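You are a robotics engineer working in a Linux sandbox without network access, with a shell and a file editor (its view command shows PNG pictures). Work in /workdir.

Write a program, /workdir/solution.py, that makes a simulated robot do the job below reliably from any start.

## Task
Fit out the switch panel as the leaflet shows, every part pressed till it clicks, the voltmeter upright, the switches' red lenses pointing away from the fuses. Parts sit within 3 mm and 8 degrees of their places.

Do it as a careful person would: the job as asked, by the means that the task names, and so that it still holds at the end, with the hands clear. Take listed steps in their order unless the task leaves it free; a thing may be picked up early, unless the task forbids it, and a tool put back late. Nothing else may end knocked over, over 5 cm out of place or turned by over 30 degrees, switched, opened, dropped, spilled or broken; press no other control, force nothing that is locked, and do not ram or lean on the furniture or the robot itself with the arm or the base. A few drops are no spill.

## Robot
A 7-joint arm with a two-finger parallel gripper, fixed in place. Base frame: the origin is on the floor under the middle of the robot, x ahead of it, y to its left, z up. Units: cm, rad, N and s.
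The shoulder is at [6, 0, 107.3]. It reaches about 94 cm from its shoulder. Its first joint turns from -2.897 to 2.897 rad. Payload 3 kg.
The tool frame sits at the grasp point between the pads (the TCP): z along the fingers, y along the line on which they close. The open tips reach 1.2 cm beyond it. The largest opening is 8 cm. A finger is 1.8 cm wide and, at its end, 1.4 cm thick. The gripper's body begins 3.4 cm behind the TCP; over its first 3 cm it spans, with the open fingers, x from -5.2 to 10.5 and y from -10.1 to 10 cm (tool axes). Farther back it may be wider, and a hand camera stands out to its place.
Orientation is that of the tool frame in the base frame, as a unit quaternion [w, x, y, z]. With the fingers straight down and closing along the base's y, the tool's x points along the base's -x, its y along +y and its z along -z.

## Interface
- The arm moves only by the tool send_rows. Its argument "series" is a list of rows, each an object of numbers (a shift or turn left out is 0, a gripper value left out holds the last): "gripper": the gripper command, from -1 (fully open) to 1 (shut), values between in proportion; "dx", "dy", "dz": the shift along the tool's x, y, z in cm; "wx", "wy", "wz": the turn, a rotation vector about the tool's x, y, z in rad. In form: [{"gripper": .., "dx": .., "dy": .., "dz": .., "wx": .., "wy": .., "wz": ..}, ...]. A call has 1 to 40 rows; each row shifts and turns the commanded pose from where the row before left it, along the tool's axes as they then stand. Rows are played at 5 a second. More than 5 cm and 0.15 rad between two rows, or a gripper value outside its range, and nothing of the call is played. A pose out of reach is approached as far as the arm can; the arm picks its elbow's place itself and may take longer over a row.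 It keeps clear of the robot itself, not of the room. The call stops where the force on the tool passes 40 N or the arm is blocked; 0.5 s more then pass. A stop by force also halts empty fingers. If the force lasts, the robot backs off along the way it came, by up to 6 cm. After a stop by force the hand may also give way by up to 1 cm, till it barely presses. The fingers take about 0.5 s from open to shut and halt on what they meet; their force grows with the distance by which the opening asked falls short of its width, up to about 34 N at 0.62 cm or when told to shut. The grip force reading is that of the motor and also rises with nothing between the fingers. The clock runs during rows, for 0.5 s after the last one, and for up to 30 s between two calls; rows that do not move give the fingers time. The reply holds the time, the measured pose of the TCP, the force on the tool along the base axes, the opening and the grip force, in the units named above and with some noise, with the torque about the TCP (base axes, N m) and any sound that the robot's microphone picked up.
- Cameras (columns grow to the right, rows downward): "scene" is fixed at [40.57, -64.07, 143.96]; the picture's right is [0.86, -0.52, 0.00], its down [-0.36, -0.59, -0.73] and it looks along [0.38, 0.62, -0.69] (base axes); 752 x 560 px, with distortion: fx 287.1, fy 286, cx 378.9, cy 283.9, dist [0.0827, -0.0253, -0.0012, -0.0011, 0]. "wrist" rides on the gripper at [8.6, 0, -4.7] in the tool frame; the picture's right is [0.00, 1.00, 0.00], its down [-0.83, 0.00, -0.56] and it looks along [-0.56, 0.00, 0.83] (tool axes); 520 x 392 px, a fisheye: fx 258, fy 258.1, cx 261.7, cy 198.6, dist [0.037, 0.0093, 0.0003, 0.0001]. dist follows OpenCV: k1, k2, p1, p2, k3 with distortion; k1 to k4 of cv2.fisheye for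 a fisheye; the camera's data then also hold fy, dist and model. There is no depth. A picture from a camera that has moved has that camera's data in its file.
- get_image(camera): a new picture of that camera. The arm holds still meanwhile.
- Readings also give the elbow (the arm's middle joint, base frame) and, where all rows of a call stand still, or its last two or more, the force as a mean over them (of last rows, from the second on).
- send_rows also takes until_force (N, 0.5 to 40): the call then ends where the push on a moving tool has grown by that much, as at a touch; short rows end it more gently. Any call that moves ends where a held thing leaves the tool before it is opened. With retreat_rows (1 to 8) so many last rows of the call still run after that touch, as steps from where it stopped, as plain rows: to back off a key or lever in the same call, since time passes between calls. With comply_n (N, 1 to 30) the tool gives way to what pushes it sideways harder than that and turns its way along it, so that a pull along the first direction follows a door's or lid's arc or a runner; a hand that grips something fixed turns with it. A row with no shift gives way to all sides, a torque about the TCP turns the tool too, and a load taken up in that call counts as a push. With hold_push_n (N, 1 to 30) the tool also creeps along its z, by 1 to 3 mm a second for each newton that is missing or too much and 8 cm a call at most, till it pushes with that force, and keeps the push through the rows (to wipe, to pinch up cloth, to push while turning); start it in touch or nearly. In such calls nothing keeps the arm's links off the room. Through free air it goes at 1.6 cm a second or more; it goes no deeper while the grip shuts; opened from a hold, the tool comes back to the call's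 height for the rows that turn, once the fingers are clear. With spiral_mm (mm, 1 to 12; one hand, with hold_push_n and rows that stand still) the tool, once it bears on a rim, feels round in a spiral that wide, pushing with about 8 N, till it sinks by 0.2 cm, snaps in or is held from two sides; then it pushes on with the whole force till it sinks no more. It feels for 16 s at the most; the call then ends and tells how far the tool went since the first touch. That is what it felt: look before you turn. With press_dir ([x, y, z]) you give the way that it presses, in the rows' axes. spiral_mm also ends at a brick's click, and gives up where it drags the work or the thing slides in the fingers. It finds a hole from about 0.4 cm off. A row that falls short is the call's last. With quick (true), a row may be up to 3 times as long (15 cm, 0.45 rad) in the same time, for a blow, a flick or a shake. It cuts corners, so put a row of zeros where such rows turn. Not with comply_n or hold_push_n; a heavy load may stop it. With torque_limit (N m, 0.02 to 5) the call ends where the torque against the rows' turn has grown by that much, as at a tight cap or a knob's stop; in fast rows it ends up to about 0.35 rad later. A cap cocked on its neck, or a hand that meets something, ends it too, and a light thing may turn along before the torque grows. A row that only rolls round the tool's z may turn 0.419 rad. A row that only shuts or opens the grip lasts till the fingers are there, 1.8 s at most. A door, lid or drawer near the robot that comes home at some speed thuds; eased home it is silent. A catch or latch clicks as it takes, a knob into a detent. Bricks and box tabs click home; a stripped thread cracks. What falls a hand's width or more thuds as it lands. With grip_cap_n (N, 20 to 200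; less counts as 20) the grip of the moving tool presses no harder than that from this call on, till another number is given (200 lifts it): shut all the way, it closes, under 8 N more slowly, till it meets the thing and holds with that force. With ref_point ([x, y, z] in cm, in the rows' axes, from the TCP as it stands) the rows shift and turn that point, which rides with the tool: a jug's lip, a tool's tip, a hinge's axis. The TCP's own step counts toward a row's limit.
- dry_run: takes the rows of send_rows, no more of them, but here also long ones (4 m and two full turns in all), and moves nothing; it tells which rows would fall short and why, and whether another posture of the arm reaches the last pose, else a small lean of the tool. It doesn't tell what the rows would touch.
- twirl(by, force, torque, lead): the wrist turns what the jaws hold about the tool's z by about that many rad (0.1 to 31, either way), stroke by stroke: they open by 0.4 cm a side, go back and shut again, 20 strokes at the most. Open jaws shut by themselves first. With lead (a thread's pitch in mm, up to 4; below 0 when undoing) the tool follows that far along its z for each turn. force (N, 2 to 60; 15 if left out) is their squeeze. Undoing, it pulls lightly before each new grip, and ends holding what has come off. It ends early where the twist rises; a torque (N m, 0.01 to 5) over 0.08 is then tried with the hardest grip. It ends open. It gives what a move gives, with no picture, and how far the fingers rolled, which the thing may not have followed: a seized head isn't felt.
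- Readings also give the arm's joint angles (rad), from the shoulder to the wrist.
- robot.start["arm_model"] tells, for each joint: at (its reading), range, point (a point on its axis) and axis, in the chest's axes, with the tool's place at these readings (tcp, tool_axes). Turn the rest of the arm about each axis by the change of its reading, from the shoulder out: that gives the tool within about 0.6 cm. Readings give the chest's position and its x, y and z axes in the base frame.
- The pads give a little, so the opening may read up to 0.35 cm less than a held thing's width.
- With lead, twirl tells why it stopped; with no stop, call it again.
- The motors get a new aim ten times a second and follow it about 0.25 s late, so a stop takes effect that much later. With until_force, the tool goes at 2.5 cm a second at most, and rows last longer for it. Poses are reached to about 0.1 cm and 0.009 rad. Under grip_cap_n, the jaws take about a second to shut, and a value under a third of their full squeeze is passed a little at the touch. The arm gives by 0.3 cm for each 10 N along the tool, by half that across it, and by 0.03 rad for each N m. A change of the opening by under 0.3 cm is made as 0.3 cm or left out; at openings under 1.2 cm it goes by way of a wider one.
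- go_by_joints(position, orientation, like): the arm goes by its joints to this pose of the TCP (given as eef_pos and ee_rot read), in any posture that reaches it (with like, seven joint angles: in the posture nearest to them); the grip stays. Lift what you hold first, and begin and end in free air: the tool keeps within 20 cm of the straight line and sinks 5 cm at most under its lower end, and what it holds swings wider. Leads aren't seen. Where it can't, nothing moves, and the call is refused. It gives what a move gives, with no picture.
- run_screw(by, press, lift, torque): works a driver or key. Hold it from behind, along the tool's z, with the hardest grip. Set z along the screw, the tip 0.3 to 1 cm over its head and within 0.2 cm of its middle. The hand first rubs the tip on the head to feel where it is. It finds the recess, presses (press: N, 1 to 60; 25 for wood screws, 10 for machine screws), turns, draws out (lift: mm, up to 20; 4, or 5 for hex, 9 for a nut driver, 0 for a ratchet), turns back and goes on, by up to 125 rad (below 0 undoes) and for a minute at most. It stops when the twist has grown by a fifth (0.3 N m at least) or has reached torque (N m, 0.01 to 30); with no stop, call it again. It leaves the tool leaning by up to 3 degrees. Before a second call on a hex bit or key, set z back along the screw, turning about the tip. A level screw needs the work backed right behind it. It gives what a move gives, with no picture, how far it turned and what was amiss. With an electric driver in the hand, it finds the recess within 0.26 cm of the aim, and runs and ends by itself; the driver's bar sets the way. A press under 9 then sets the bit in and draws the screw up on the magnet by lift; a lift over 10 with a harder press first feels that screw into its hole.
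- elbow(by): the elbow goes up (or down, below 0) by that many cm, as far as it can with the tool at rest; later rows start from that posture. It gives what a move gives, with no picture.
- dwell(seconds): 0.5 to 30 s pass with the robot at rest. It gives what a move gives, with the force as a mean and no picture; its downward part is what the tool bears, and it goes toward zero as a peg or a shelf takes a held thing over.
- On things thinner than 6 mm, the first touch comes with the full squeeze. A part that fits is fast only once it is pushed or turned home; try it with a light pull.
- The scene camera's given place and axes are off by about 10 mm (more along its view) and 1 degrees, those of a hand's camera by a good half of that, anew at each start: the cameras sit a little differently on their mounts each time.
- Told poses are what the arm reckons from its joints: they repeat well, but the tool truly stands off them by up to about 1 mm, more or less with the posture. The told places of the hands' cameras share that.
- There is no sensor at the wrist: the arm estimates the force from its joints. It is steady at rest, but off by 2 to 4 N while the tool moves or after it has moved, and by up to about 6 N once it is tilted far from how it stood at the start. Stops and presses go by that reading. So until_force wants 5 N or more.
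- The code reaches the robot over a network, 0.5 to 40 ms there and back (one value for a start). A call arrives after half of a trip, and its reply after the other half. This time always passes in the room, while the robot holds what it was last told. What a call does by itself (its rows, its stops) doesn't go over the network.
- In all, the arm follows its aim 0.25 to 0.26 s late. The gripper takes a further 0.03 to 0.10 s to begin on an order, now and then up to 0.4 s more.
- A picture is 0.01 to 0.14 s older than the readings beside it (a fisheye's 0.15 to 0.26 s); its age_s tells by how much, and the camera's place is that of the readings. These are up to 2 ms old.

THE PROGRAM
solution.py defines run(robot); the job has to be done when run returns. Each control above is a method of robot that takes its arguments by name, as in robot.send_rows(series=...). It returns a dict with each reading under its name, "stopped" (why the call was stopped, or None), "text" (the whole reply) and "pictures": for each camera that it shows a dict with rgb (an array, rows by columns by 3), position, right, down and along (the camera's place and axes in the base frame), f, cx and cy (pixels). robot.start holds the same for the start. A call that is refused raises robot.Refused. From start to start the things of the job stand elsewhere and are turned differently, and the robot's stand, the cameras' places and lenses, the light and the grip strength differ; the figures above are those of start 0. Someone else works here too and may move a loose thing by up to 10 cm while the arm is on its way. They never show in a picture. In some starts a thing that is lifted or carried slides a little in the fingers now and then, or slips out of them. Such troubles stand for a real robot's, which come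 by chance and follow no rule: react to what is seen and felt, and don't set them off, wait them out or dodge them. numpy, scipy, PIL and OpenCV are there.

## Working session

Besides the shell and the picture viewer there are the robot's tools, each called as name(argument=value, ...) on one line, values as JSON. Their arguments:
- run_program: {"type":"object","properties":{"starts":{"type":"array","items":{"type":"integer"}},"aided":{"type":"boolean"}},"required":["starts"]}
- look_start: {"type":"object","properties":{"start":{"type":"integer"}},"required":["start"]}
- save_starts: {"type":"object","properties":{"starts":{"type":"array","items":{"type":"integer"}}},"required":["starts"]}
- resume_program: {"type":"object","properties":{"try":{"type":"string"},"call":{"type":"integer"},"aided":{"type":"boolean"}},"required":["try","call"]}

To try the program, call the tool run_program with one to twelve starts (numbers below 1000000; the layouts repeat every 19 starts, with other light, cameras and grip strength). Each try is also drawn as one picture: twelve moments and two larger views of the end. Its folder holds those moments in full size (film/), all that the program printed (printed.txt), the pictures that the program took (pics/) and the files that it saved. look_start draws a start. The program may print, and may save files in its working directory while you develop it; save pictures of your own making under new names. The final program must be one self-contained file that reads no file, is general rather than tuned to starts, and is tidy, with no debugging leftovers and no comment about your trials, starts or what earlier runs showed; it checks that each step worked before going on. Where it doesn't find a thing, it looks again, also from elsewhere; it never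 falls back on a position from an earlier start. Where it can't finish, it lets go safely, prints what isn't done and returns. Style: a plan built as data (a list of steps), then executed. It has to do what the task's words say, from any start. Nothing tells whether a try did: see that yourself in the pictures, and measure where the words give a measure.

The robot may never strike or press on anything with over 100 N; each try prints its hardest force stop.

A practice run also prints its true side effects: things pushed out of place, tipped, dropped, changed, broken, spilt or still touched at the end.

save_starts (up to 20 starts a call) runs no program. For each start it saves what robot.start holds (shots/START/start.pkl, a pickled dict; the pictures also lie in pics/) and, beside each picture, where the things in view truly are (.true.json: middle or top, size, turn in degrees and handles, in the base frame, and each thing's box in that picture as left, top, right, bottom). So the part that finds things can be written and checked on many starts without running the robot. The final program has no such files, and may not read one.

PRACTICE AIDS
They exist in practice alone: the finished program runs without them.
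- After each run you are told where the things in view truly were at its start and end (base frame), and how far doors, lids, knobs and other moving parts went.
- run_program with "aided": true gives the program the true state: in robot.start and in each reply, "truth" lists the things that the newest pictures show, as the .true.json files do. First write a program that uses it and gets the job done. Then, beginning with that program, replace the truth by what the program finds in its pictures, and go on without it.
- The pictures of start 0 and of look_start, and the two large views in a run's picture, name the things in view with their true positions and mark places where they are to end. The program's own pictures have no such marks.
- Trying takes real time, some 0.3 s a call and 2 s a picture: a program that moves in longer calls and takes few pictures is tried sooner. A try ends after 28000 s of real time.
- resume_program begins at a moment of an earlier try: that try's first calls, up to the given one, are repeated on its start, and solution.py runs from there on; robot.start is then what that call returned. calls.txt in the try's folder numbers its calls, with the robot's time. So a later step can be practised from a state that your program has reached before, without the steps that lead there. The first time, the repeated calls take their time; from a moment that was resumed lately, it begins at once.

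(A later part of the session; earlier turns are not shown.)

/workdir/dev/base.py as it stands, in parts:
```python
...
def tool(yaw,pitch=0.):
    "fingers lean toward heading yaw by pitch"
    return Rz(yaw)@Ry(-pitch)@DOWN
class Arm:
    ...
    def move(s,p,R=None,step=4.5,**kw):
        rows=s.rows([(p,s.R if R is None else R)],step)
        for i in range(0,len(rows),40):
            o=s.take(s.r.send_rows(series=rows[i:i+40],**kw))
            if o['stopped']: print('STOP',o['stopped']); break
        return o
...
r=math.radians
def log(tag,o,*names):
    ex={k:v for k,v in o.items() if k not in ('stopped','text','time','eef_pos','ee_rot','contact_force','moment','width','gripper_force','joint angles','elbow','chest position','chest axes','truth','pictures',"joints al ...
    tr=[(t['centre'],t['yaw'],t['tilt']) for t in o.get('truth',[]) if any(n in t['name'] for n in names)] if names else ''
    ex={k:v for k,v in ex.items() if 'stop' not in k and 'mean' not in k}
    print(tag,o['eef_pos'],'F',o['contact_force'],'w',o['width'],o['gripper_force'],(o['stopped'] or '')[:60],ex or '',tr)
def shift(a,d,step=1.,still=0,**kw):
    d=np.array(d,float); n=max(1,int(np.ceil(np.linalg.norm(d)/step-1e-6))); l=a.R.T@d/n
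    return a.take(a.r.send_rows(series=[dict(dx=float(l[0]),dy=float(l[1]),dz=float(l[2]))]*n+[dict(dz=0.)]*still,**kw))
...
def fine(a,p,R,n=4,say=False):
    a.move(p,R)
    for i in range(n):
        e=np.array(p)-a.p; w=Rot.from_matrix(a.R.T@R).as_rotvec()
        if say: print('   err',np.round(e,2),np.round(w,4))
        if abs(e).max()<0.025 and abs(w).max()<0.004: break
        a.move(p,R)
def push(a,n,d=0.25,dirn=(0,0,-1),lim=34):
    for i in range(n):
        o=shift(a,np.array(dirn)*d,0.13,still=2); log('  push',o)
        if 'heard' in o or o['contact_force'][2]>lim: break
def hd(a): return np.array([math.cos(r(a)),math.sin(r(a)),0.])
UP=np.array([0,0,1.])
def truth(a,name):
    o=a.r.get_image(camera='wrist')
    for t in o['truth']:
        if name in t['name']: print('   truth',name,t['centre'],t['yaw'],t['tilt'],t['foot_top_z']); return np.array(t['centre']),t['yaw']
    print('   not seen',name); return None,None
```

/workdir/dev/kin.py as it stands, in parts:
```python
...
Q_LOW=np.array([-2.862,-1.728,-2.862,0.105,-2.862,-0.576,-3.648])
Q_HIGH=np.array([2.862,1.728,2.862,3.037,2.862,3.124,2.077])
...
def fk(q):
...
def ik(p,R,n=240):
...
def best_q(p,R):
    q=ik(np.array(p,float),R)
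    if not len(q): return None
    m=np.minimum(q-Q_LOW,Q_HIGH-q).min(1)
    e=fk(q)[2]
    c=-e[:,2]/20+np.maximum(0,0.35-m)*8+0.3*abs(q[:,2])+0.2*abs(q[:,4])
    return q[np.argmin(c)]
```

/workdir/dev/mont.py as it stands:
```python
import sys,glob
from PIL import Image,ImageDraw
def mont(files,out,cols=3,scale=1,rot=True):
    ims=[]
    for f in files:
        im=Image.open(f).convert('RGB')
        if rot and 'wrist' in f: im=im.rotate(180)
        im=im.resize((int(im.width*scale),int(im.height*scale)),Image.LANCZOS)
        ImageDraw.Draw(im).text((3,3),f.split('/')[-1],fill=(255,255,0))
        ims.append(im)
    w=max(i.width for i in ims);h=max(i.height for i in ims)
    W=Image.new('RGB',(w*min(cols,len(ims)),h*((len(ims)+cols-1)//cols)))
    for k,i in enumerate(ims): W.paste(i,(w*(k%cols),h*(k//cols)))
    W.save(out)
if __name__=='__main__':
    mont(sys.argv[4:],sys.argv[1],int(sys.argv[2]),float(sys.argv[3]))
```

View /tmp/m.png

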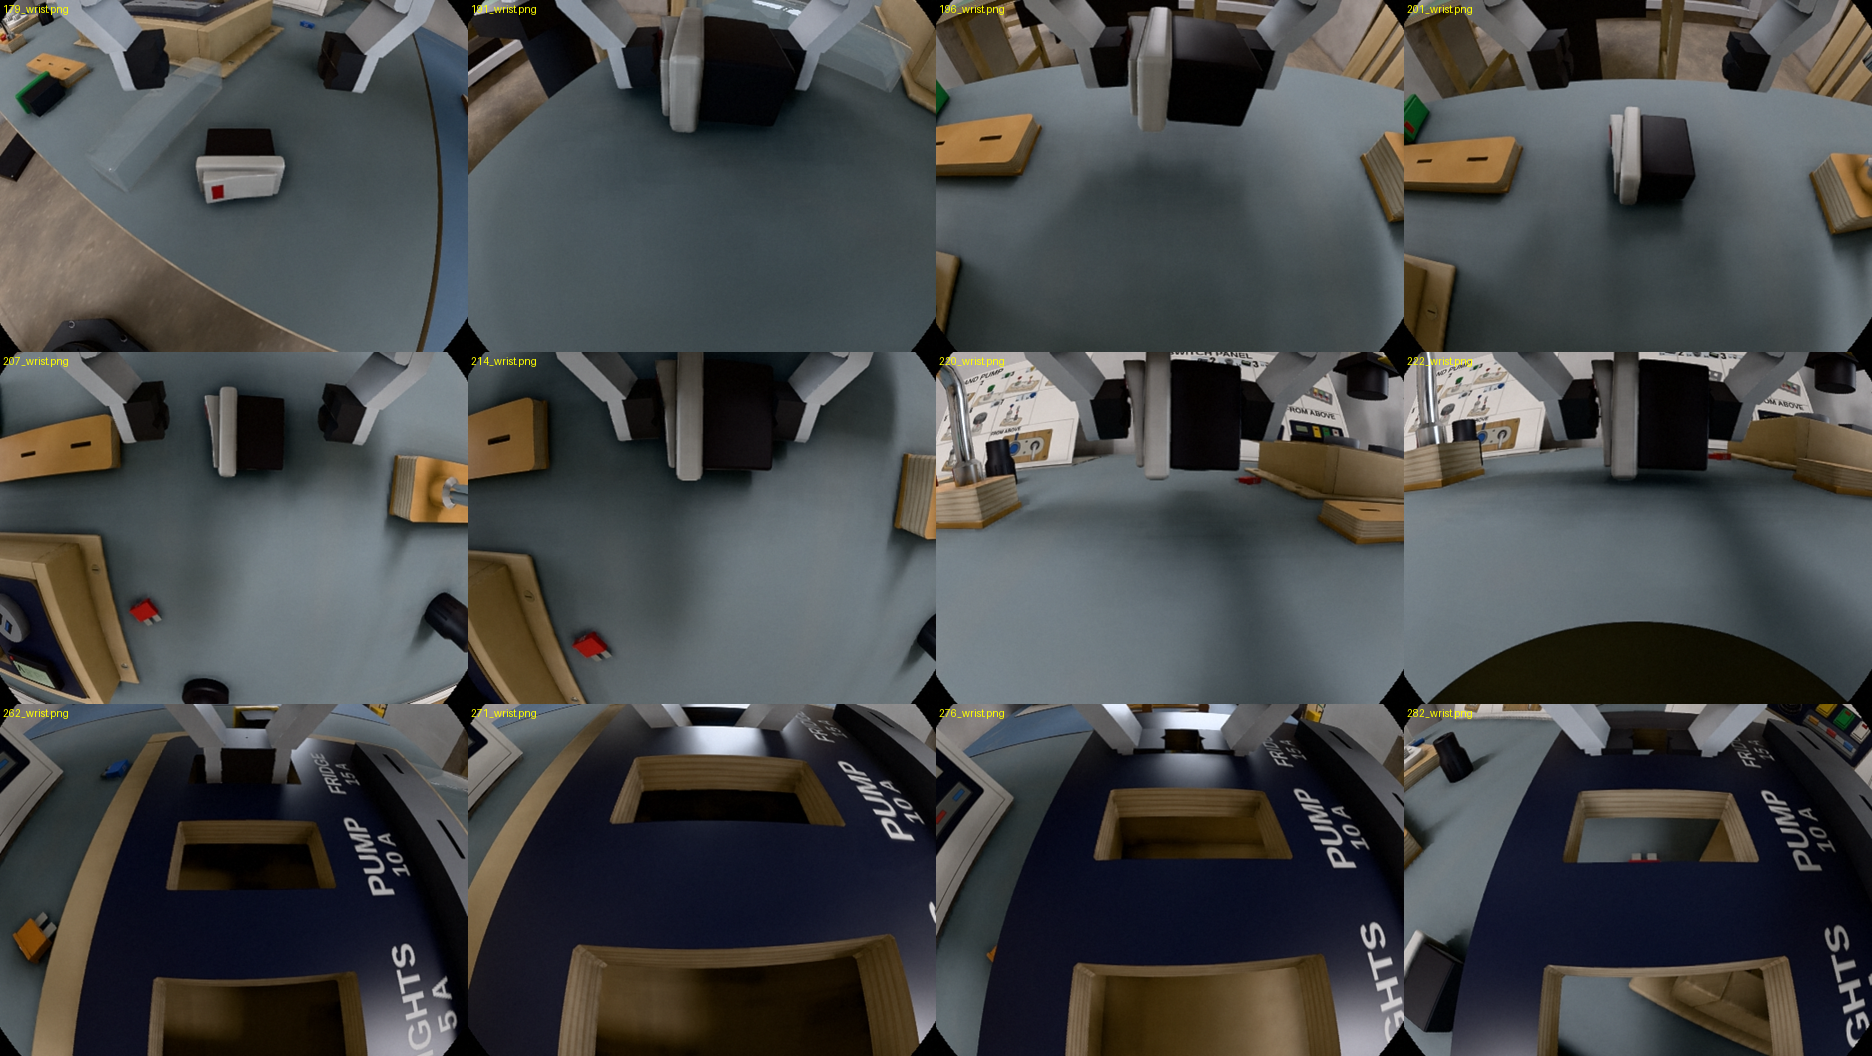

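```bash
cd /workdir/dev && cat > e6.py <<'EOF'
def run(robot):
    a=Arm(robot)
    def grip(lo):
        log('grip',a.grip(0)); assert a.o['width']>lo
    def via(p,R,z,R2=None):
        a.move([a.p[0],a.p[1],z])
        if R2 is not None: a.move([p[0],p[1],z],R2)
        a.move([p[0],p[1],z],R); fine(a,p,R,1)
    c=np.array([56.2,-22.6,75.2]); R=tool(r(30))
    g=c+0.65*hd(210); g[2]=75.55
    fine(a,g+2*UP,R,1); fine(a,g,R); grip(4); truth(a,'white')
    R=tool(0); g=np.array([58,20,75.62])
    via(g+3*UP,R,86); truth(a,'white'); fine(a,g,R,1); a.grip(6); shift(a,[0,0,5],2); c,y=truth(a,'white')
    R=tool(r(180),r(-50)); g=c+0.65*hd(180); g[2]=75.65
    via(g+4*UP,R,84,tool(r(90))); truth(a,'white'); fine(a,g,R); grip(4); truth(a,'white')
    R=tool(0,r(35)); g=np.array([58,20,77.2])
    via(g+2*UP,R,84,tool(r(90))); truth(a,'white'); log('down',shift(a,[0,0,-3.5],0.2,until_force=5)); truth(a,'white'); a.grip(6); shift(a,[0,0,5],2); c,y=truth(a,'white')
    R=tool(0); g=c.copy(); g[2]=77.7
    via(g+4*UP,R,84); truth(a,'white'); fine(a,g,R); grip(4); truth(a,'white')
    R=tool(r(-90)); g=np.array([74.4,-10.2,83])
    via(g,R,86); fine(a,g,R); c,y=truth(a,'white')
    log('touch',shift(a,[0,0,-4],0.15,until_force=6)); truth(a,'white')
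    push(a,7); truth(a,'white'); shift(a,[0,0,0.065*a.o['contact_force'][2]-0.2],0.3);  a.grip(6); shift(a,[0,0,5],2); truth(a,'white')
    c=np.array([70.6,13.1,74.3]); R=tool(r(31)); g=c+0.3*hd(-149); g[2]=75.36
    a.grip(3.2)
    via(g+6*UP,R,86); truth(a,'red blade');fine(a,g+UP,R); fine(a,g,R); grip(1); truth(a,'red blade')
    R=tool(0); g=np.array([58,20,75.4])
    via(g+2*UP,R,86); truth(a,'red blade'); fine(a,g,R,1); a.grip(3.2); shift(a,[0,0,5],2); c,y=truth(a,'red blade')
EOF
cat base.py kin.py e6.py > ../solution.py
```

```text
(no output)
```

resume_program(try="007_start2", call=150, aided=true)

```text
start 2: the program ran to its end; ended at 305 s after 101 calls; force stops 0; side effects: none; picture: runs/009_start2/film.png
truly, at the start (base frame, cm): battery voltmeter middle [68.3, 25.1, 75.4], turned -53.0 degrees; round charger middle [85.2, 3.8, 75.7], turned 140.0 degrees; yellow rocker switch middle [72.3, -25.1, 75.2], turned 103.0 degrees; green rocker switch middle [54.1, -0.7, 75.2], turned -86.0 degrees; white rocker switch middle [56.2, -22.6, 75.2], turned 30.0 degrees; orange blade fuse middle [83.8, -5.1, 74.3], turned 149.0 degrees; red blade fuse middle [70.6, 13.1, 74.3], turned -59.0 degrees; blue blade fuse middle [84.1, -18.5, 74.3], turned -93.0 degrees; clear fuse cover middle [57.5, -16.0, 75.2], turned 3.0 degrees; black dust cap middle [80.2, 16.9, 75.0], turned -153.0 degrees
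truly, at the end (base frame, cm): battery voltmeter middle [74.7, 3.4, 77.7], turned -90.0 degrees; round charger middle [69.5, 3.4, 77.5], turned 140.0 degrees; yellow rocker switch middle [72.3, -25.1, 75.2], turned 103.0 degrees; green rocker switch middle [54.1, -0.7, 75.2], turned -86.0 degrees; white rocker switch middle [74.4, -10.2, 77.9], turned 90.0 degrees; orange blade fuse middle [83.8, -5.1, 74.3], turned 149.0 degrees; red blade fuse middle [59.1, 20.1, 74.3], turned -80.0 degrees; blue blade fuse middle [84.1, -18.5, 74.3], turned -93.0 degrees; clear fuse cover middle [57.5, -16.0, 75.2], turned 3.0 degrees; black dust cap middle [80.2, 16.9, 75.0], turned -153.0 degrees; swivel spout middle [58.7, 32.5, 79.3], turned -90.0 degrees; red inlet valve middle [61.0, 38.0, 76.0], turned -90.0 degrees; yellow outlet valve middle [61.0, 43.0, 76.0], turned -90.0 degrees; black riser middle [72.0, 39.0, 76.6], turned -90.0 degrees; switch panel fascia middle [72.0, -3.0, 78.2], turned -90.0 degrees
grip [55.58, -22.96, 75.62] F [1.3, 0.4, 2.3] w 4.35 27.0   
   truth white [56.2, -22.6, 75.2] 30.0 85 [73.8, 76.6]
   truth white [58.8, 20.0, 78.2] 0.0 85 [76.8, 79.6]
   truth white [58.9, 20.0, 75.2] 1.0 85 [73.8, 76.6]
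   truth white [58.9, 20.0, 75.2] 1.0 85 [73.8, 76.6]
grip [58.27, 20.05, 75.58] F [0.8, -1.7, 2.8] w 4.35 27.4   
   truth white [58.8, 20.0, 75.2] 1.0 85 [73.8, 76.6]
   truth white [58.3, 20.0, 78.6] -180.0 1 [76.6, 80.6]
down [57.97, 20.08, 76.66] F [0.3, -1.5, 2.3] w 4.35 27.4 stopped in row 15: the force on the tool changed by as much   
   truth white [58.3, 20.0, 76.0] -180.0 1 [74.0, 78.0]
   truth white [58.3, 20.0, 76.0] -180.0 0 [74.0, 77.9]
   truth white [58.3, 20.0, 76.0] -180.0 0 [74.0, 77.9]
grip [58.34, 20.0, 77.68] F [0.8, -0.9, 0.7] w 4.32 27.3   
   truth white [58.3, 20.0, 76.0] -180.0 0 [74.0, 78.0]
   truth white [74.4, -10.1, 81.3] 90.0 0 [79.3, 83.3]
touch [74.42, -10.16, 79.7] F [1.3, -1.8, 2.5] w 4.32 26.9 stopped in row 25: the force on the tool changed by as much   
   truth white [74.4, -10.1, 78.0] 90.0 0 [76.0, 80.0]
  push [74.43, -10.16, 79.69] F [0.2, -1.5, 5.7] w 4.32 26.8   
  push [74.43, -10.16, 79.68] F [-2.3, -0.9, 11.4] w 4.32 26.9   
  push [74.44, -10.17, 79.67] F [-3.9, -0.4, 15.4] w 4.32 26.8   
  push [74.46, -10.18, 79.66] F [-5.7, -0.1, 19.1] w 4.32 27.6   
  push [74.44, -10.19, 79.59] F [-6.4, 0.8, 23.7] w 4.32 27.7  {'heard': 'snap'} 
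   truth white [74.4, -10.2, 77.9] 90.0 0 [75.9, 79.9]
   truth white [74.4, -10.2, 77.9] 90.0 0 [75.9, 79.9]
   truth red blade [70.6, 13.1, 74.3] -59.0 87 [73.9, 74.6]
grip [70.67, 12.53, 75.63] F [-1.8, -8.1, 27.8] w 1.84 27.2   
   truth red blade [71.6, 13.1, 74.7] -49.0 85 [74.3, 75.2]
   truth red blade [59.1, 20.1, 76.5] -80.0 85 [76.1, 76.9]
   truth red blade [59.1, 20.1, 74.3] -80.0 87 [73.9, 74.6]
```

```bash
cd /workdir; d=$(ls -d runs/* | tail -1); head -14 $d/printed.txt | cut -c1-170; tail -1 $d/calls.txt; python3 dev/mont.py /tmp/m.png 4 0.9 $(ls $d/pics/*wrist.png | tail -18 | sed -n '1p;4,6p;9,12p;15,18p')
```

```text
grip [55.58, -22.96, 75.62] F [1.3, 0.4, 2.3] w 4.35 27.0   
   truth white [56.2, -22.6, 75.2] 30.0 85 [73.8, 76.6]
   truth white [58.8, 20.0, 78.2] 0.0 85 [76.8, 79.6]
   truth white [58.9, 20.0, 75.2] 1.0 85 [73.8, 76.6]
   truth white [58.9, 20.0, 75.2] 1.0 85 [73.8, 76.6]
grip [58.27, 20.05, 75.58] F [0.8, -1.7, 2.8] w 4.35 27.4   
   truth white [58.8, 20.0, 75.2] 1.0 85 [73.8, 76.6]
   truth white [58.3, 20.0, 78.6] -180.0 1 [76.6, 80.6]
down [57.97, 20.08, 76.66] F [0.3, -1.5, 2.3] w 4.35 27.4 stopped in row 15: the force on the tool changed by as much   
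   truth white [58.3, 20.0, 76.0] -180.0 1 [74.0, 78.0]
   truth white [58.3, 20.0, 76.0] -180.0 0 [74.0, 77.9]
   truth white [58.3, 20.0, 76.0] -180.0 0 [74.0, 77.9]
grip [58.34, 20.0, 77.68] F [0.8, -0.9, 0.7] w 4.32 27.3   
   truth white [58.3, 20.0, 76.0] -180.0 0 [74.0, 78.0]
251 304.5 s get_image
```

View /tmp/m.png

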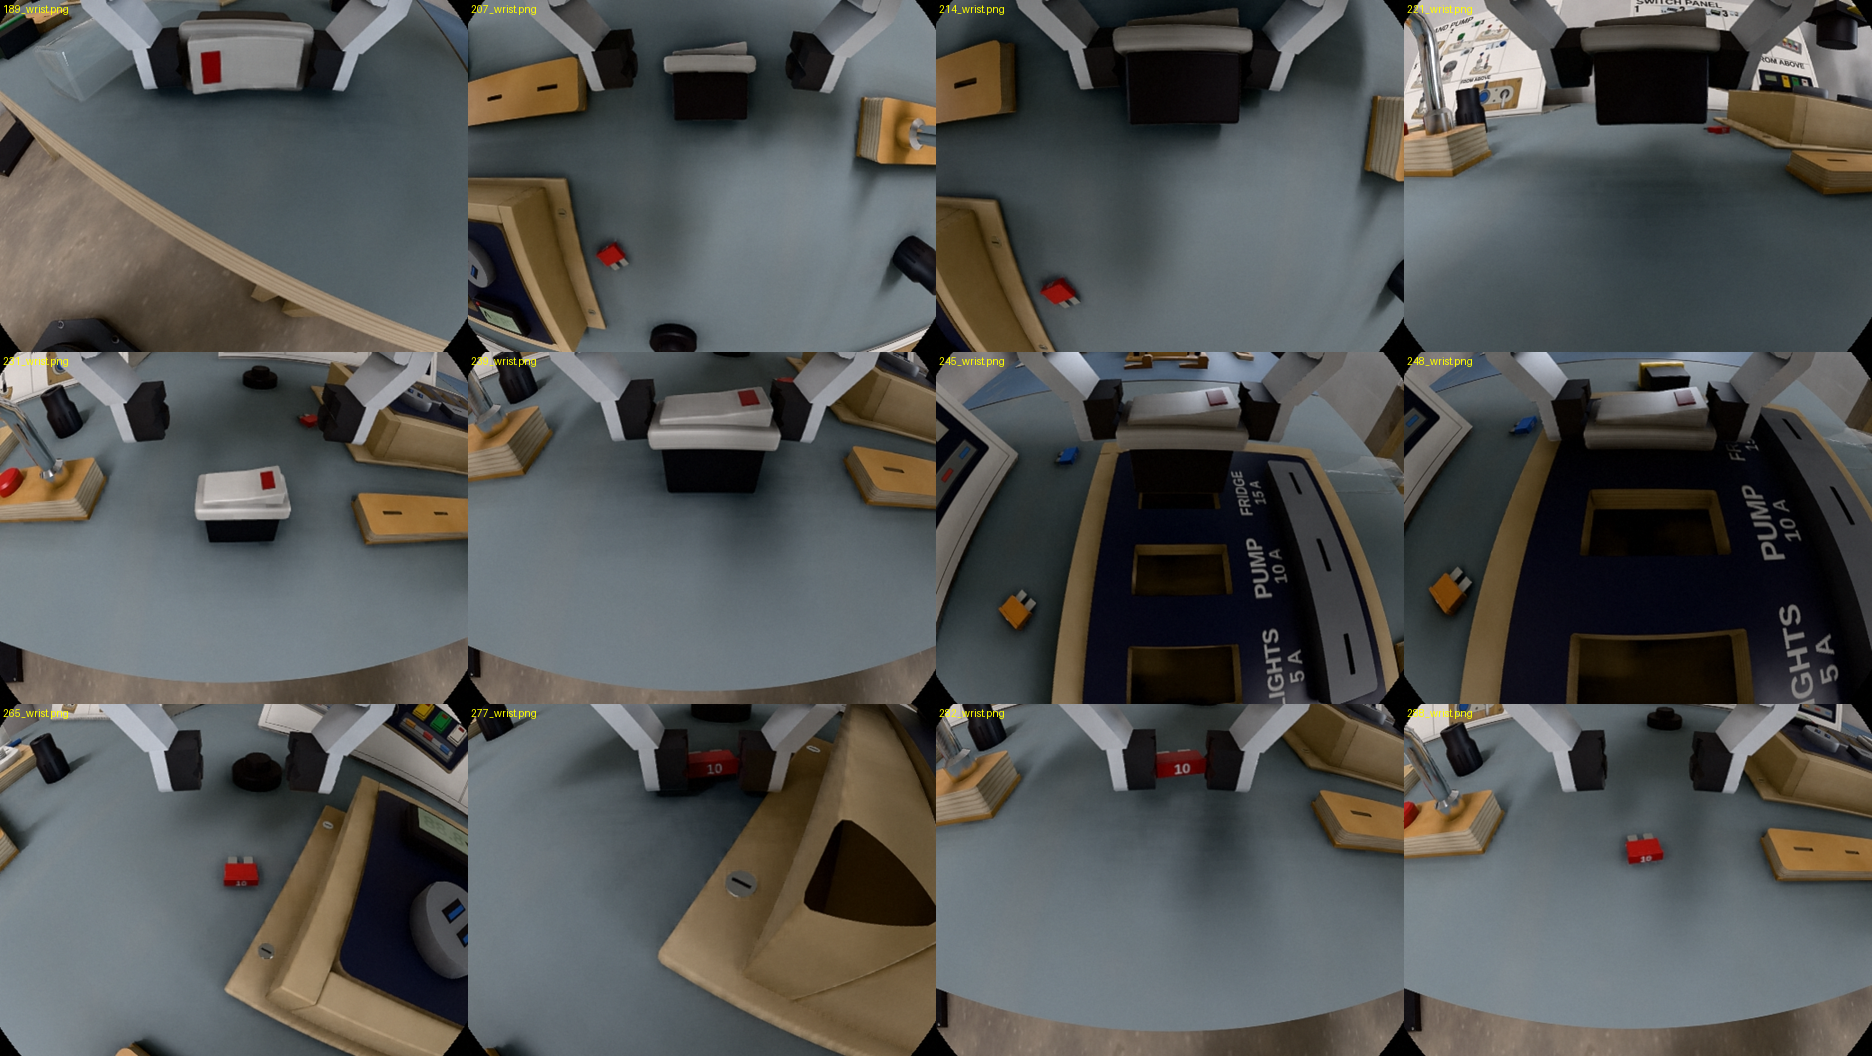

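```bash
cd /workdir/dev && cat >> base.py <<'EOF'
def via(a,p,R,z,R2=None):
    a.move([a.p[0],a.p[1],z])
    if R2 is not None: a.move([p[0],p[1],z],R2)
    a.move([p[0],p[1],z],R); fine(a,p,R,1)
EOF
cat > e7.py <<'EOF'
def run(robot):
    a=Arm(robot)
    def grip(lo):
        log('grip',a.grip(0)); assert a.o['width']>lo
    c=np.array([59.1,20.1,74.3]); R=tool(r(190),r(-50)); g=c-0.9*hd(10); g[2]=75.56
    via(a,g+2*UP,R,84,tool(r(90))); truth(a,'red blade'); fine(a,g+0.3*UP,R); fine(a,g,R,say=True); truth(a,'red blade'); grip(1); c,_=truth(a,'red blade')
    R0=a.R; l=R0.T@(c-a.p)
    R=tool(0,r(37)); s=np.array([68.6,-6.2,79.1+0.95+0.6])
    g=s-R@l
    via(a,g+2*UP,R,86,tool(r(90))); fine(a,g,R,say=True); truth(a,'red blade')
    log('touch',shift(a,[0,0,-1.6],0.1,until_force=5)); truth(a,'red blade')
    a.grip(3.0);  truth(a,'red blade'); shift(a,[0,0,2],1); truth(a,'red blade')
    R=tool(0); g=np.array([68.6,-6.2,83]); a.grip(0)
    via(a,g,R,84); fine(a,g,R);truth(a,'red blade')
    log('touch',shift(a,[0,0,-2.5],0.1,until_force=5)); truth(a,'red blade')
    push(a,8); truth(a,'red blade'); shift(a,[0,0,4],1); truth(a,'red blade')
EOF
cat base.py kin.py e7.py > ../solution.py
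```

```text
(no output)
```

resume_program(try="009_start2", call=251, aided=true)

```text
start 2: the program ran to its end; ended at 365 s after 57 calls; force stops 1, the hardest at 40 N; side effects: none; picture: runs/010_start2/film.png
truly, at the start (base frame, cm): battery voltmeter middle [68.3, 25.1, 75.4], turned -53.0 degrees; round charger middle [85.2, 3.8, 75.7], turned 140.0 degrees; yellow rocker switch middle [72.3, -25.1, 75.2], turned 103.0 degrees; green rocker switch middle [54.1, -0.7, 75.2], turned -86.0 degrees; white rocker switch middle [56.2, -22.6, 75.2], turned 30.0 degrees; orange blade fuse middle [83.8, -5.1, 74.3], turned 149.0 degrees; red blade fuse middle [70.6, 13.1, 74.3], turned -59.0 degrees; blue blade fuse middle [84.1, -18.5, 74.3], turned -93.0 degrees; clear fuse cover middle [57.5, -16.0, 75.2], turned 3.0 degrees; black dust cap middle [80.2, 16.9, 75.0], turned -153.0 degrees
truly, at the end (base frame, cm): battery voltmeter middle [74.8, 3.4, 77.7], turned -90.0 degrees; round charger middle [69.6, 3.4, 77.5], turned 140.0 degrees; yellow rocker switch middle [72.3, -25.1, 75.2], turned 103.0 degrees; green rocker switch middle [54.1, -0.7, 75.2], turned -86.0 degrees; white rocker switch middle [74.4, -10.2, 77.9], turned 90.0 degrees; orange blade fuse middle [83.8, -5.1, 74.3], turned 149.0 degrees; red blade fuse middle [68.3, -6.4, 79.4], turned 94.0 degrees; blue blade fuse middle [84.1, -18.5, 74.3], turned -93.0 degrees; clear fuse cover middle [57.5, -16.0, 75.2], turned 3.0 degrees; black dust cap middle [80.2, 16.9, 75.0], turned -153.0 degrees; switch panel fascia middle [72.0, -3.0, 78.2], turned -90.0 degrees; leaflet middle [100.4, 1.1, 87.3], turned -93.0 degrees; walnut wedge middle [70.7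, -42.5, 75.1], turned 0.0 degrees; walnut wedge middle [79.7, -42.5, 75.1], turned 0.0 degrees; swivel spout middle [58.7, 32.5, 79.3], turned -90.0 degrees; black divider middle [75.0, -48.5, 77.6], turned 0.0 degrees
   truth red blade [59.1, 20.1, 74.3] -80.0 87 [73.9, 74.6]
   err [0.07 0.04 0.04] [ 0.0005  0.     -0.002 ]
   err [-0.03 -0.04  0.04] [-0.0003  0.0001 -0.0001]
   err [-0.04 -0.03  0.04] [-0.0003  0.0001 -0.0001]
   err [ 0.01  0.03 -0.14] [ 0.0005  0.     -0.002 ]
STOP stopped in row 1: the force on the tool passed its limit at 40 N (the readings are from after the stop); the commanded pose is now the measured one
   truth red blade [59.1, 20.1, 74.3] -80.0 87 [73.9, 74.6]
grip [58.17, 19.91, 75.51] F [0.6, -1.1, 1.3] w 1.8 27.1   
   truth red blade [59.2, 20.0, 74.3] -82.0 86 [73.9, 74.7]
   err [-0.    0.04 -0.03] [-0.0082  0.0034  0.0006]
   err [-0.   -0.03  0.  ] [-0.0032 -0.0029 -0.0032]
   err [-0.    0.01 -0.03] [0.0044 0.006  0.0006]
   err [-0.03 -0.01  0.04] [ 0.0019 -0.0004  0.0057]
   truth red blade [68.5, -6.3, 80.6] 89.0 2 [79.6, 81.6]
touch [67.44, -6.3, 81.23] F [0.2, 1.4, 1.5] w 1.8 27.2 stopped in row 8: the force on the tool changed by as much a  
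   truth red blade [68.5, -6.3, 80.1] 90.0 2 [79.1, 81.1]
   truth red blade [68.3, -6.3, 79.4] 99.0 87 [79.0, 79.7]
   truth red blade [68.3, -6.3, 79.4] 99.0 87 [79.0, 79.7]
   truth red blade [68.3, -6.3, 79.4] 99.0 87 [79.0, 79.7]
touch [68.59, -6.21, 80.96] F [0.8, -1.7, 1.7] w 0.0 21.2 stopped in row 24: the force on the tool changed by as much   
   truth red blade [68.3, -6.3, 79.4] 99.0 87 [79.0, 79.7]
  push [68.6, -6.21, 80.94] F [0.1, -1.6, 4.7] w 0.0 20.6   
  push [68.61, -6.21, 80.91] F [-1.8, -1.2, 9.7] w 0.0 20.7   
  push [68.62, -6.2, 80.91] F [-2.9, -2.8, 15.0] w 0.0 21.0   
  push [68.63, -6.22, 80.91] F [-4.7, -2.7, 18.6] w 0.0 20.9   
  push [68.65, -6.22, 80.9] F [-7.5, -2.3, 24.5] w 0.0 20.7   
  push [68.7, -6.22, 80.86] F [-5.9, -1.6, 27.8] w 0.0 20.6   
  push [68.72, -6.22, 80.86] F [-7.8, -1.5, 32.0] w 0.0 21.1   
  push [68.74, -6.22, 80.85] F [-10.2, -1.3, 36.0] w 0.0 21.0   
   truth red blade [68.5, -6.3, 79.4] 99.0 87 [79.0, 79.7]
   truth red blade [68.3, -6.4, 79.4] 94.0 87 [79.0, 79.7]
```

```bash
cd /workdir; d=$(ls -d runs/* | tail -1); tail -1 $d/calls.txt; cat > dev/crop.py <<'EOF'
import sys
from PIL import Image,ImageDraw
out,cols,sc,x0,y0,x1,y1=sys.argv[1],int(sys.argv[2]),float(sys.argv[3]),*map(int,sys.argv[4:8]); fs=sys.argv[8:]
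w,h=int((x1-x0)*sc),int((y1-y0)*sc)
W=Image.new('RGB',(w*cols,h*((len(fs)+cols-1)//cols)))
for i,f in enumerate(fs):
    im=Image.open(f).convert('RGB').rotate(180).crop((x0,y0,x1,y1)).resize((w,h),Image.BICUBIC).point(lambda v:255*(v/255)**0.65)
    ImageDraw.Draw(im).text((3,3),f.split('/')[-1],fill=(255,255,0)); W.paste(im,(w*(i%cols),h*(i//cols)))
W.save(out)
EOF
python3 dev/crop.py /tmp/m.png 4 2 150 0 390 160 $(ls $d/pics/*wrist.png | tail -11)
```

```text
308 365.2 s get_image
```

View /tmp/m.png

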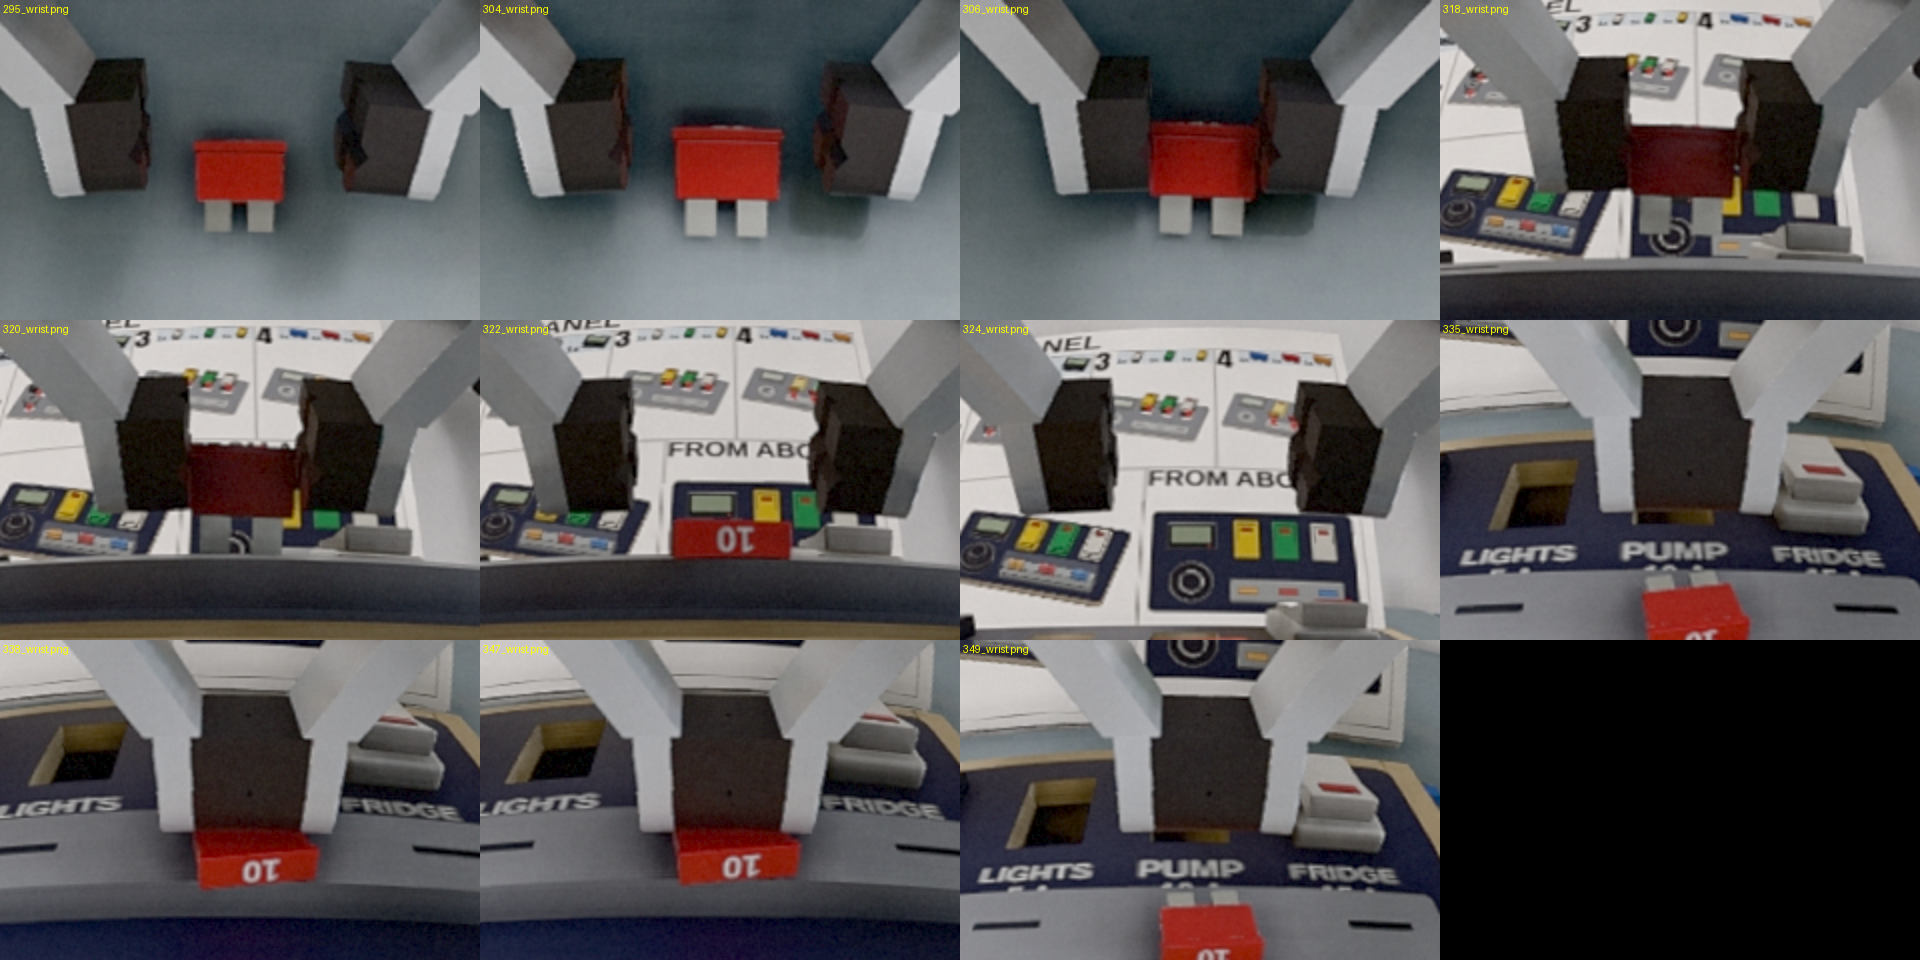

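```bash
cd /workdir/dev && cat > t4.py <<'EOF'
for f in ('base','kin','vis0'): exec(open(f+'.py').read())
def rep(p,R,tag):
    q=ik(np.array(p,float),R)
    if not len(q): print(tag,'none'); return
    m=np.minimum(q-Q_LOW,Q_HIGH-q).min(1); b=best_q(p,R)
    print(tag,len(q),'best',b,'margin %.2f'%np.minimum(b-Q_LOW,Q_HIGH-b).min(),'elbow',fk(b)[2].round(0),'wrist',fk(b)[3].round(0))
rep([58.2,20,75.56],tool(r(190),r(-50)),'pick')
for yaw in (-90,-60,60,90,120,150,180): rep([58.2,0,75.56],tool(r(yaw),r(-50)),'pick%d'%yaw)
for x in (45,50,55,60,65,70,75): rep([x,0,75.56],tool(r(180),r(-50)),'x%d'%x); rep([x,0,75.56],tool(r(90),r(-50)),'  side x%d'%x)
for x in (58,62,68): rep([x,0,81],tool(0,r(37)),'place%d'%x)
EOF
python3 t4.py; cd ..; python3 dev/mont.py /tmp/m.png 2 1.2 $(ls runs/010_start2/film/*.png | sed -n '9,10p'); ls runs/010_start2/film; sed -n '252,275p' runs/010_start2/calls.txt | tr '\n' ';'
```

```text
pick 155 best [-0.279  0.716  0.589  2.236 -2.739  0.671 -0.606] margin 0.12 elbow [ 32.  -3. 127.] wrist [48. 13. 94.]
pick-90 125 best [-0.193  0.682 -0.03   2.043  1.082  1.037  0.472] margin 0.99 elbow [ 32.  -5. 127.] wrist [ 54. -11.  95.]
pick-60 100 best [-0.207  0.799  0.008  1.792  0.636  1.282  0.424] margin 0.93 elbow [ 34.  -6. 123.] wrist [ 60. -11.  95.]
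pick60 95 best [ 0.24   0.8   -0.043  1.794 -0.612  1.27  -0.438] margin 0.93 elbow [ 34.   6. 123.] wrist [60. 11. 95.]
pick90 126 best [ 0.249  0.681 -0.029  2.047 -1.05   1.01  -0.486] margin 0.99 elbow [ 32.   6. 127.] wrist [54. 11. 95.]
pick120 267 best [-0.129  0.618  0.302  2.234 -1.731  0.953 -0.438] margin 0.80 elbow [ 31.  -1. 128.] wrist [50.  7. 95.]
pick150 211 best [ 0.056  0.549  0.019  2.311 -2.35   0.661 -0.27 ] margin 0.51 elbow [ 29.   1. 130.] wrist [48.  3. 95.]
pick180 none
x45 none
  side x45 150 best [ 0.258  0.493  0.016  2.439 -1.148  0.952 -0.247] margin 0.60 elbow [ 27.   6. 131.] wrist [43. 10. 95.]
x50 none
  side x50 142 best [ 0.282  0.557 -0.031  2.301 -1.103  0.959 -0.342] margin 0.74 elbow [ 29.   6. 130.] wrist [47. 11. 95.]
x55 none
  side x55 133 best [ 0.296  0.63  -0.065  2.152 -1.053  0.973 -0.438] margin 0.88 elbow [ 30.   7. 128.] wrist [51. 11. 95.]
x60 70 best [-1.336  1.27   1.029  2.316 -2.862  0.744 -1.396] margin 0.00 elbow [ 20. -29. 113.] wrist [45. -9. 90.]
  side x60 119 best [ 0.212  0.712  0.004  1.984 -1.056  1.039 -0.51 ] margin 1.02 elbow [ 32.   6. 126.] wrist [56. 11. 95.]
x65 162 best [ 1.103  1.125 -0.944  2.134  2.812  0.625  1.215] margin 0.05 elbow [ 26.  24. 117.] wrist [51.  8. 91.]
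  side x65 110 best [ 0.216  0.805 -0.013  1.803 -1.011  1.071 -0.606] margin 0.92 elbow [ 34.   6. 123.] wrist [60. 11. 94.]
x70 198 best [ 1.006  1.177 -0.925  1.956  2.733  0.558  1.287] margin 0.13 elbow [ 28.  23. 115.] wrist [56.  8. 91.]
  side x70 94 best [ 0.202  0.914 -0.008  1.594 -0.977  1.123 -0.702] margin 0.81 elbow [ 35.   6. 120.] wrist [64. 12. 94.]
x75 226 best [ 0.879  1.207 -0.875  1.755  2.644  0.471  1.334] margin 0.22 elbow [ 31.  20. 114.] wrist [60.  9. 90.]
  side x75 78 best [ 0.223  1.048 -0.049  1.344 -0.903  1.17  -0.821] margin 0.68 elbow [ 37.   7. 116.] wrist [69. 12. 93.]
place58 238 best [ 0.914  0.601 -0.764  2.293  2.503  0.304 -2.091] margin 0.36 elbow [ 24.  15. 130.] wrist [ 49.   8. 100.]
place62 293 best [ 0.621  0.585 -0.509  2.13   2.513  0.185 -2.211] margin 0.35 elbow [ 27.  10. 130.] wrist [ 54.   7. 101.]
place68 365 best [ 0.277  0.656 -0.185  1.871  2.501  0.021 -2.331] margin 0.36 elbow [ 31.   6. 127.] wrist [ 60.   6. 101.]
00_203s.png
01_215s.png
02_227s.png
03_240s.png
04_253s.png
05_269s.png
06_285s.png
07_300s.png
08_317s.png
09_334s.png
10_353s.png
11_365s.png
252 305.3 s send_rows;253 308.2 s send_rows;254 312.8 s send_rows;255 313.7 s send_rows;256 314.4 s send_rows;257 314.5 s get_image;258 315.2 s send_rows;259 316.0 s send_rows;260 316.7 s send_rows;261 317.4 s send_rows;262 318.2 s send_rows;263 318.9 s send_rows;264 319.9 s send_rows;265 319.9 s get_image;266 321.3 s send_rows;267 321.3 s get_image;268 322.5 s send_rows;269 325.8 s send_rows;270 328.8 s send_rows;271 329.6 s send_rows;272 330.3 s send_rows;273 331.1 s send_rows;274 331.8 s send_rows;275 332.6 s send_rows;
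```

```bash
cd /workdir/dev && cat > e8.py <<'EOF'
def run(robot):
    a=Arm(robot)
    def grip(lo):
        log('grip',a.grip(0)); assert a.o['width']>lo
    c=np.array([59.1,20.1,74.3]); R=tool(r(10)); g=c-0.3*hd(10); g[2]=75.42
    fine(a,g+UP,R,1); fine(a,g,R,2); grip(1); truth(a,'red blade')
    R=tool(r(90)); g=np.array([58,22,75.45]); via(a,g,R,79); a.grip(3.2); shift(a,[0,0,4],2); c,y=truth(a,'red blade')
    R=tool(r(-90),r(-50)); g=c-0.9*hd(90); g[2]=75.6
    via(a,g+UP,R,84,tool(0)); fine(a,g,R,say=True); print(a.o['joint angles']); grip(1); c,_=truth(a,'red blade')
    l=a.R.T@(c-a.p)
    R=tool(0,r(37)); s=np.array([68.6,-6.2,79.1+0.95+0.25])
    g=s-R@l
    via(a,g+2*UP,R,86,tool(0)); fine(a,g,R); print(a.o['joint angles']); c,_=truth(a,'red blade'); print('g',g,'at',a.p)
    g=g.copy()
    for dx,dy in [(x,0) for x in (-.2,-.15,-.1,-.05,0,.05,.1,.15,.2)]+[(0.03,y) for y in (-.2,-.15,-.1,-.05,.05,.1,.15,.2)]:
        fine(a,g+[dx,dy,0],R,2); p0=a.p
        o=shift(a,[0,0,-0.6],0.1,still=2); print((dx,dy),np.round(p0-g,2),np.round(a.p-g,2),o['contact_force'],o.get('heard'))
        shift(a,[0,0,0.6],0.3)
    truth(a,'red blade')
EOF
cat base.py kin.py e8.py > ../solution.py
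```

```text
(no output)
```

resume_program(try="009_start2", call=251, aided=true)

```text
start 2: the program ran to its end; ended at 431 s after 121 calls; force stops 0; side effects: blade fuse red is still touched; picture: runs/011_start2/film.png
truly, at the start (base frame, cm): battery voltmeter middle [68.3, 25.1, 75.4], turned -53.0 degrees; round charger middle [85.2, 3.8, 75.7], turned 140.0 degrees; yellow rocker switch middle [72.3, -25.1, 75.2], turned 103.0 degrees; green rocker switch middle [54.1, -0.7, 75.2], turned -86.0 degrees; white rocker switch middle [56.2, -22.6, 75.2], turned 30.0 degrees; orange blade fuse middle [83.8, -5.1, 74.3], turned 149.0 degrees; red blade fuse middle [70.6, 13.1, 74.3], turned -59.0 degrees; blue blade fuse middle [84.1, -18.5, 74.3], turned -93.0 degrees; clear fuse cover middle [57.5, -16.0, 75.2], turned 3.0 degrees; black dust cap middle [80.2, 16.9, 75.0], turned -153.0 degrees
truly, at the end (base frame, cm): battery voltmeter middle [74.7, 3.4, 77.7], turned -90.0 degrees; round charger middle [69.5, 3.4, 77.5], turned 140.0 degrees; yellow rocker switch middle [72.3, -25.1, 75.2], turned 103.0 degrees; green rocker switch middle [54.1, -0.7, 75.2], turned -86.0 degrees; white rocker switch middle [74.4, -10.2, 77.9], turned 90.0 degrees; orange blade fuse middle [83.8, -5.1, 74.3], turned 149.0 degrees; red blade fuse middle [68.4, -6.0, 80.2], turned 90.0 degrees; blue blade fuse middle [84.1, -18.5, 74.3], turned -93.0 degrees; clear fuse cover middle [57.5, -16.0, 75.2], turned 3.0 degrees; black dust cap middle [80.2, 16.9, 75.0], turned -153.0 degrees; switch panel fascia middle [72.0, -3.0, 78.2], turned -90.0 degrees; leaflet middle [100.4, 1.1, 87.3], turned -93.0 degrees; walnut wedge middle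 [70.7, -42.5, 75.1], turned 0.0 degrees; walnut wedge middle [79.7, -42.5, 75.1], turned 0.0 degrees; swivel spout middle [58.7, 32.5, 79.3], turned -90.0 degrees; black divider middle [75.0, -48.5, 77.6], turned 0.0 degrees
grip [58.87, 20.07, 75.4] F [1.8, -2.7, 0.1] w 1.8 27.0   
   truth red blade [59.1, 20.1, 74.3] -80.0 86 [73.9, 74.7]
   truth red blade [58.0, 22.3, 74.3] 0.0 87 [73.9, 74.6]
   err [-0.01 -0.02 -0.03] [ 0.0019 -0.0021 -0.0007]
   err [ 0.   -0.02 -0.02] [-0.0017  0.0042  0.007 ]
   err [ 0.04 -0.01  0.02] [ 0.003  -0.0034 -0.0064]
   err [-0.07  0.01  0.03] [0.0001 0.0036 0.0032]
[0.264, 0.674, -0.051, 2.066, 1.456, 0.88, 0.525]
grip [57.95, 21.36, 75.63] F [0.4, 2.0, -1.7] w 1.84 26.8   
   truth red blade [57.9, 22.2, 74.3] 1.0 86 [74.0, 74.7]
[-0.562, 0.719, 0.569, 2.238, 0.525, -0.449, -0.798]
   truth red blade [68.5, -6.2, 80.1] 90.0 3 [79.2, 81.1]
g [67.31260845 -6.15469148 81.20419585] at [67.3  -6.14 81.17]
(-0.2, 0) [-0.21  0.09 -0.02] [-0.2   0.07 -0.29] [-1.1, 2.2, 7.5] None
(-0.15, 0) [-0.08  0.07 -0.  ] [-0.11  0.08 -0.22] [-0.1, -0.1, 11.5] None
(-0.1, 0) [-0.07  0.01 -0.04] [-0.13  0.02 -0.3 ] [-0.9, 1.1, 9.8] None
(-0.05, 0) [-0.03  0.03 -0.  ] [-0.07  0.05 -0.31] [-2.1, 0.4, 7.0] None
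(0, 0) [-0.03  0.06 -0.01] [-0.06  0.03 -0.32] [0.8, 0.0, 10.1] None
(0.05, 0) [ 0.03  0.01 -0.  ] [ 0.01  0.01 -0.25] [0.1, 0.0, 8.0] None
(0.1, 0) [ 0.09  0.   -0.02] [ 0.08 -0.03 -0.3 ] [-1.1, -1.4, 8.9] None
(0.15, 0) [ 0.14  0.03 -0.  ] [ 0.16  0.01 -0.27] [-0.5, 0.9, 7.7] None
(0.2, 0) [ 0.23 -0.01 -0.  ] [ 0.22 -0.04 -0.29] [-0.3, 1.4, 6.2] None
(0.03, -0.2) [ 0.04 -0.23  0.06] [ 0.07 -0.2  -0.14] [0.2, 0.3, 9.9] None
(0.03, -0.15) [-0.02 -0.15 -0.  ] [ 0.09 -0.13 -0.18] [-0.8, -1.5, 7.6] None
(0.03, -0.1) [ 0.03 -0.05 -0.02] [ 0.05 -0.04 -0.23] [0.4, -1.2, 10.4] None
(0.03, -0.05) [ 0.03 -0.08  0.01] [ 0.02 -0.04 -0.28] [-1.5, 0.7, 8.3] None
(0.03, 0.05) [ 0.02  0.05 -0.02] [ 0.04  0.01 -0.3 ] [0.1, 0.7, 7.8] None
(0.03, 0.1) [ 0.06  0.1  -0.03] [ 0.05  0.04 -0.21] [-0.1, 0.8, 8.6] None
(0.03, 0.15) [0.01 0.18 0.03] [ 0.03  0.15 -0.18] [-1.5, -1.2, 9.7] None
(0.03, 0.2) [-0.02  0.25 -0.  ] [ 0.03  0.27 -0.17] [-2.5, 0.7, 10.4] None
   truth red blade [68.4, -6.0, 80.2] 90.0 1 [79.3, 81.2]
```

```bash
cd /workdir/dev && tail -1 ../runs/011_start2/calls.txt && cat > e9.py <<'EOF'
def run(robot):
    a=Arm(robot)
    R=tool(0,r(37)); g=np.array([67.42,-6.17,81.25])
    fine(a,g,R); truth(a,'red blade')
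    for i in range(9):
        log('d',shift(a,[0,0,-0.12],0.12,still=2))
        if i%2==0: truth(a,'red blade')
        if a.o['contact_force'][2]>15: break
    shift(a,[0,0,0.04*a.o['contact_force'][2]]); log('e',a.o)
    a.grip(3.0);  truth(a,'red blade'); shift(a,[0,0,2],1); truth(a,'red blade')
    R=tool(0); g=np.array([68.6,-6.2,83]); a.grip(0)
    via(a,g,R,84); fine(a,g,R);truth(a,'red blade')
    log('touch',shift(a,[0,0,-2.5],0.1,until_force=5)); truth(a,'red blade')
    push(a,6); truth(a,'red blade'); shift(a,[0,0,4],1); truth(a,'red blade')
EOF
cat base.py kin.py e9.py > ../solution.py
```

```text
372 431.3 s get_image
```

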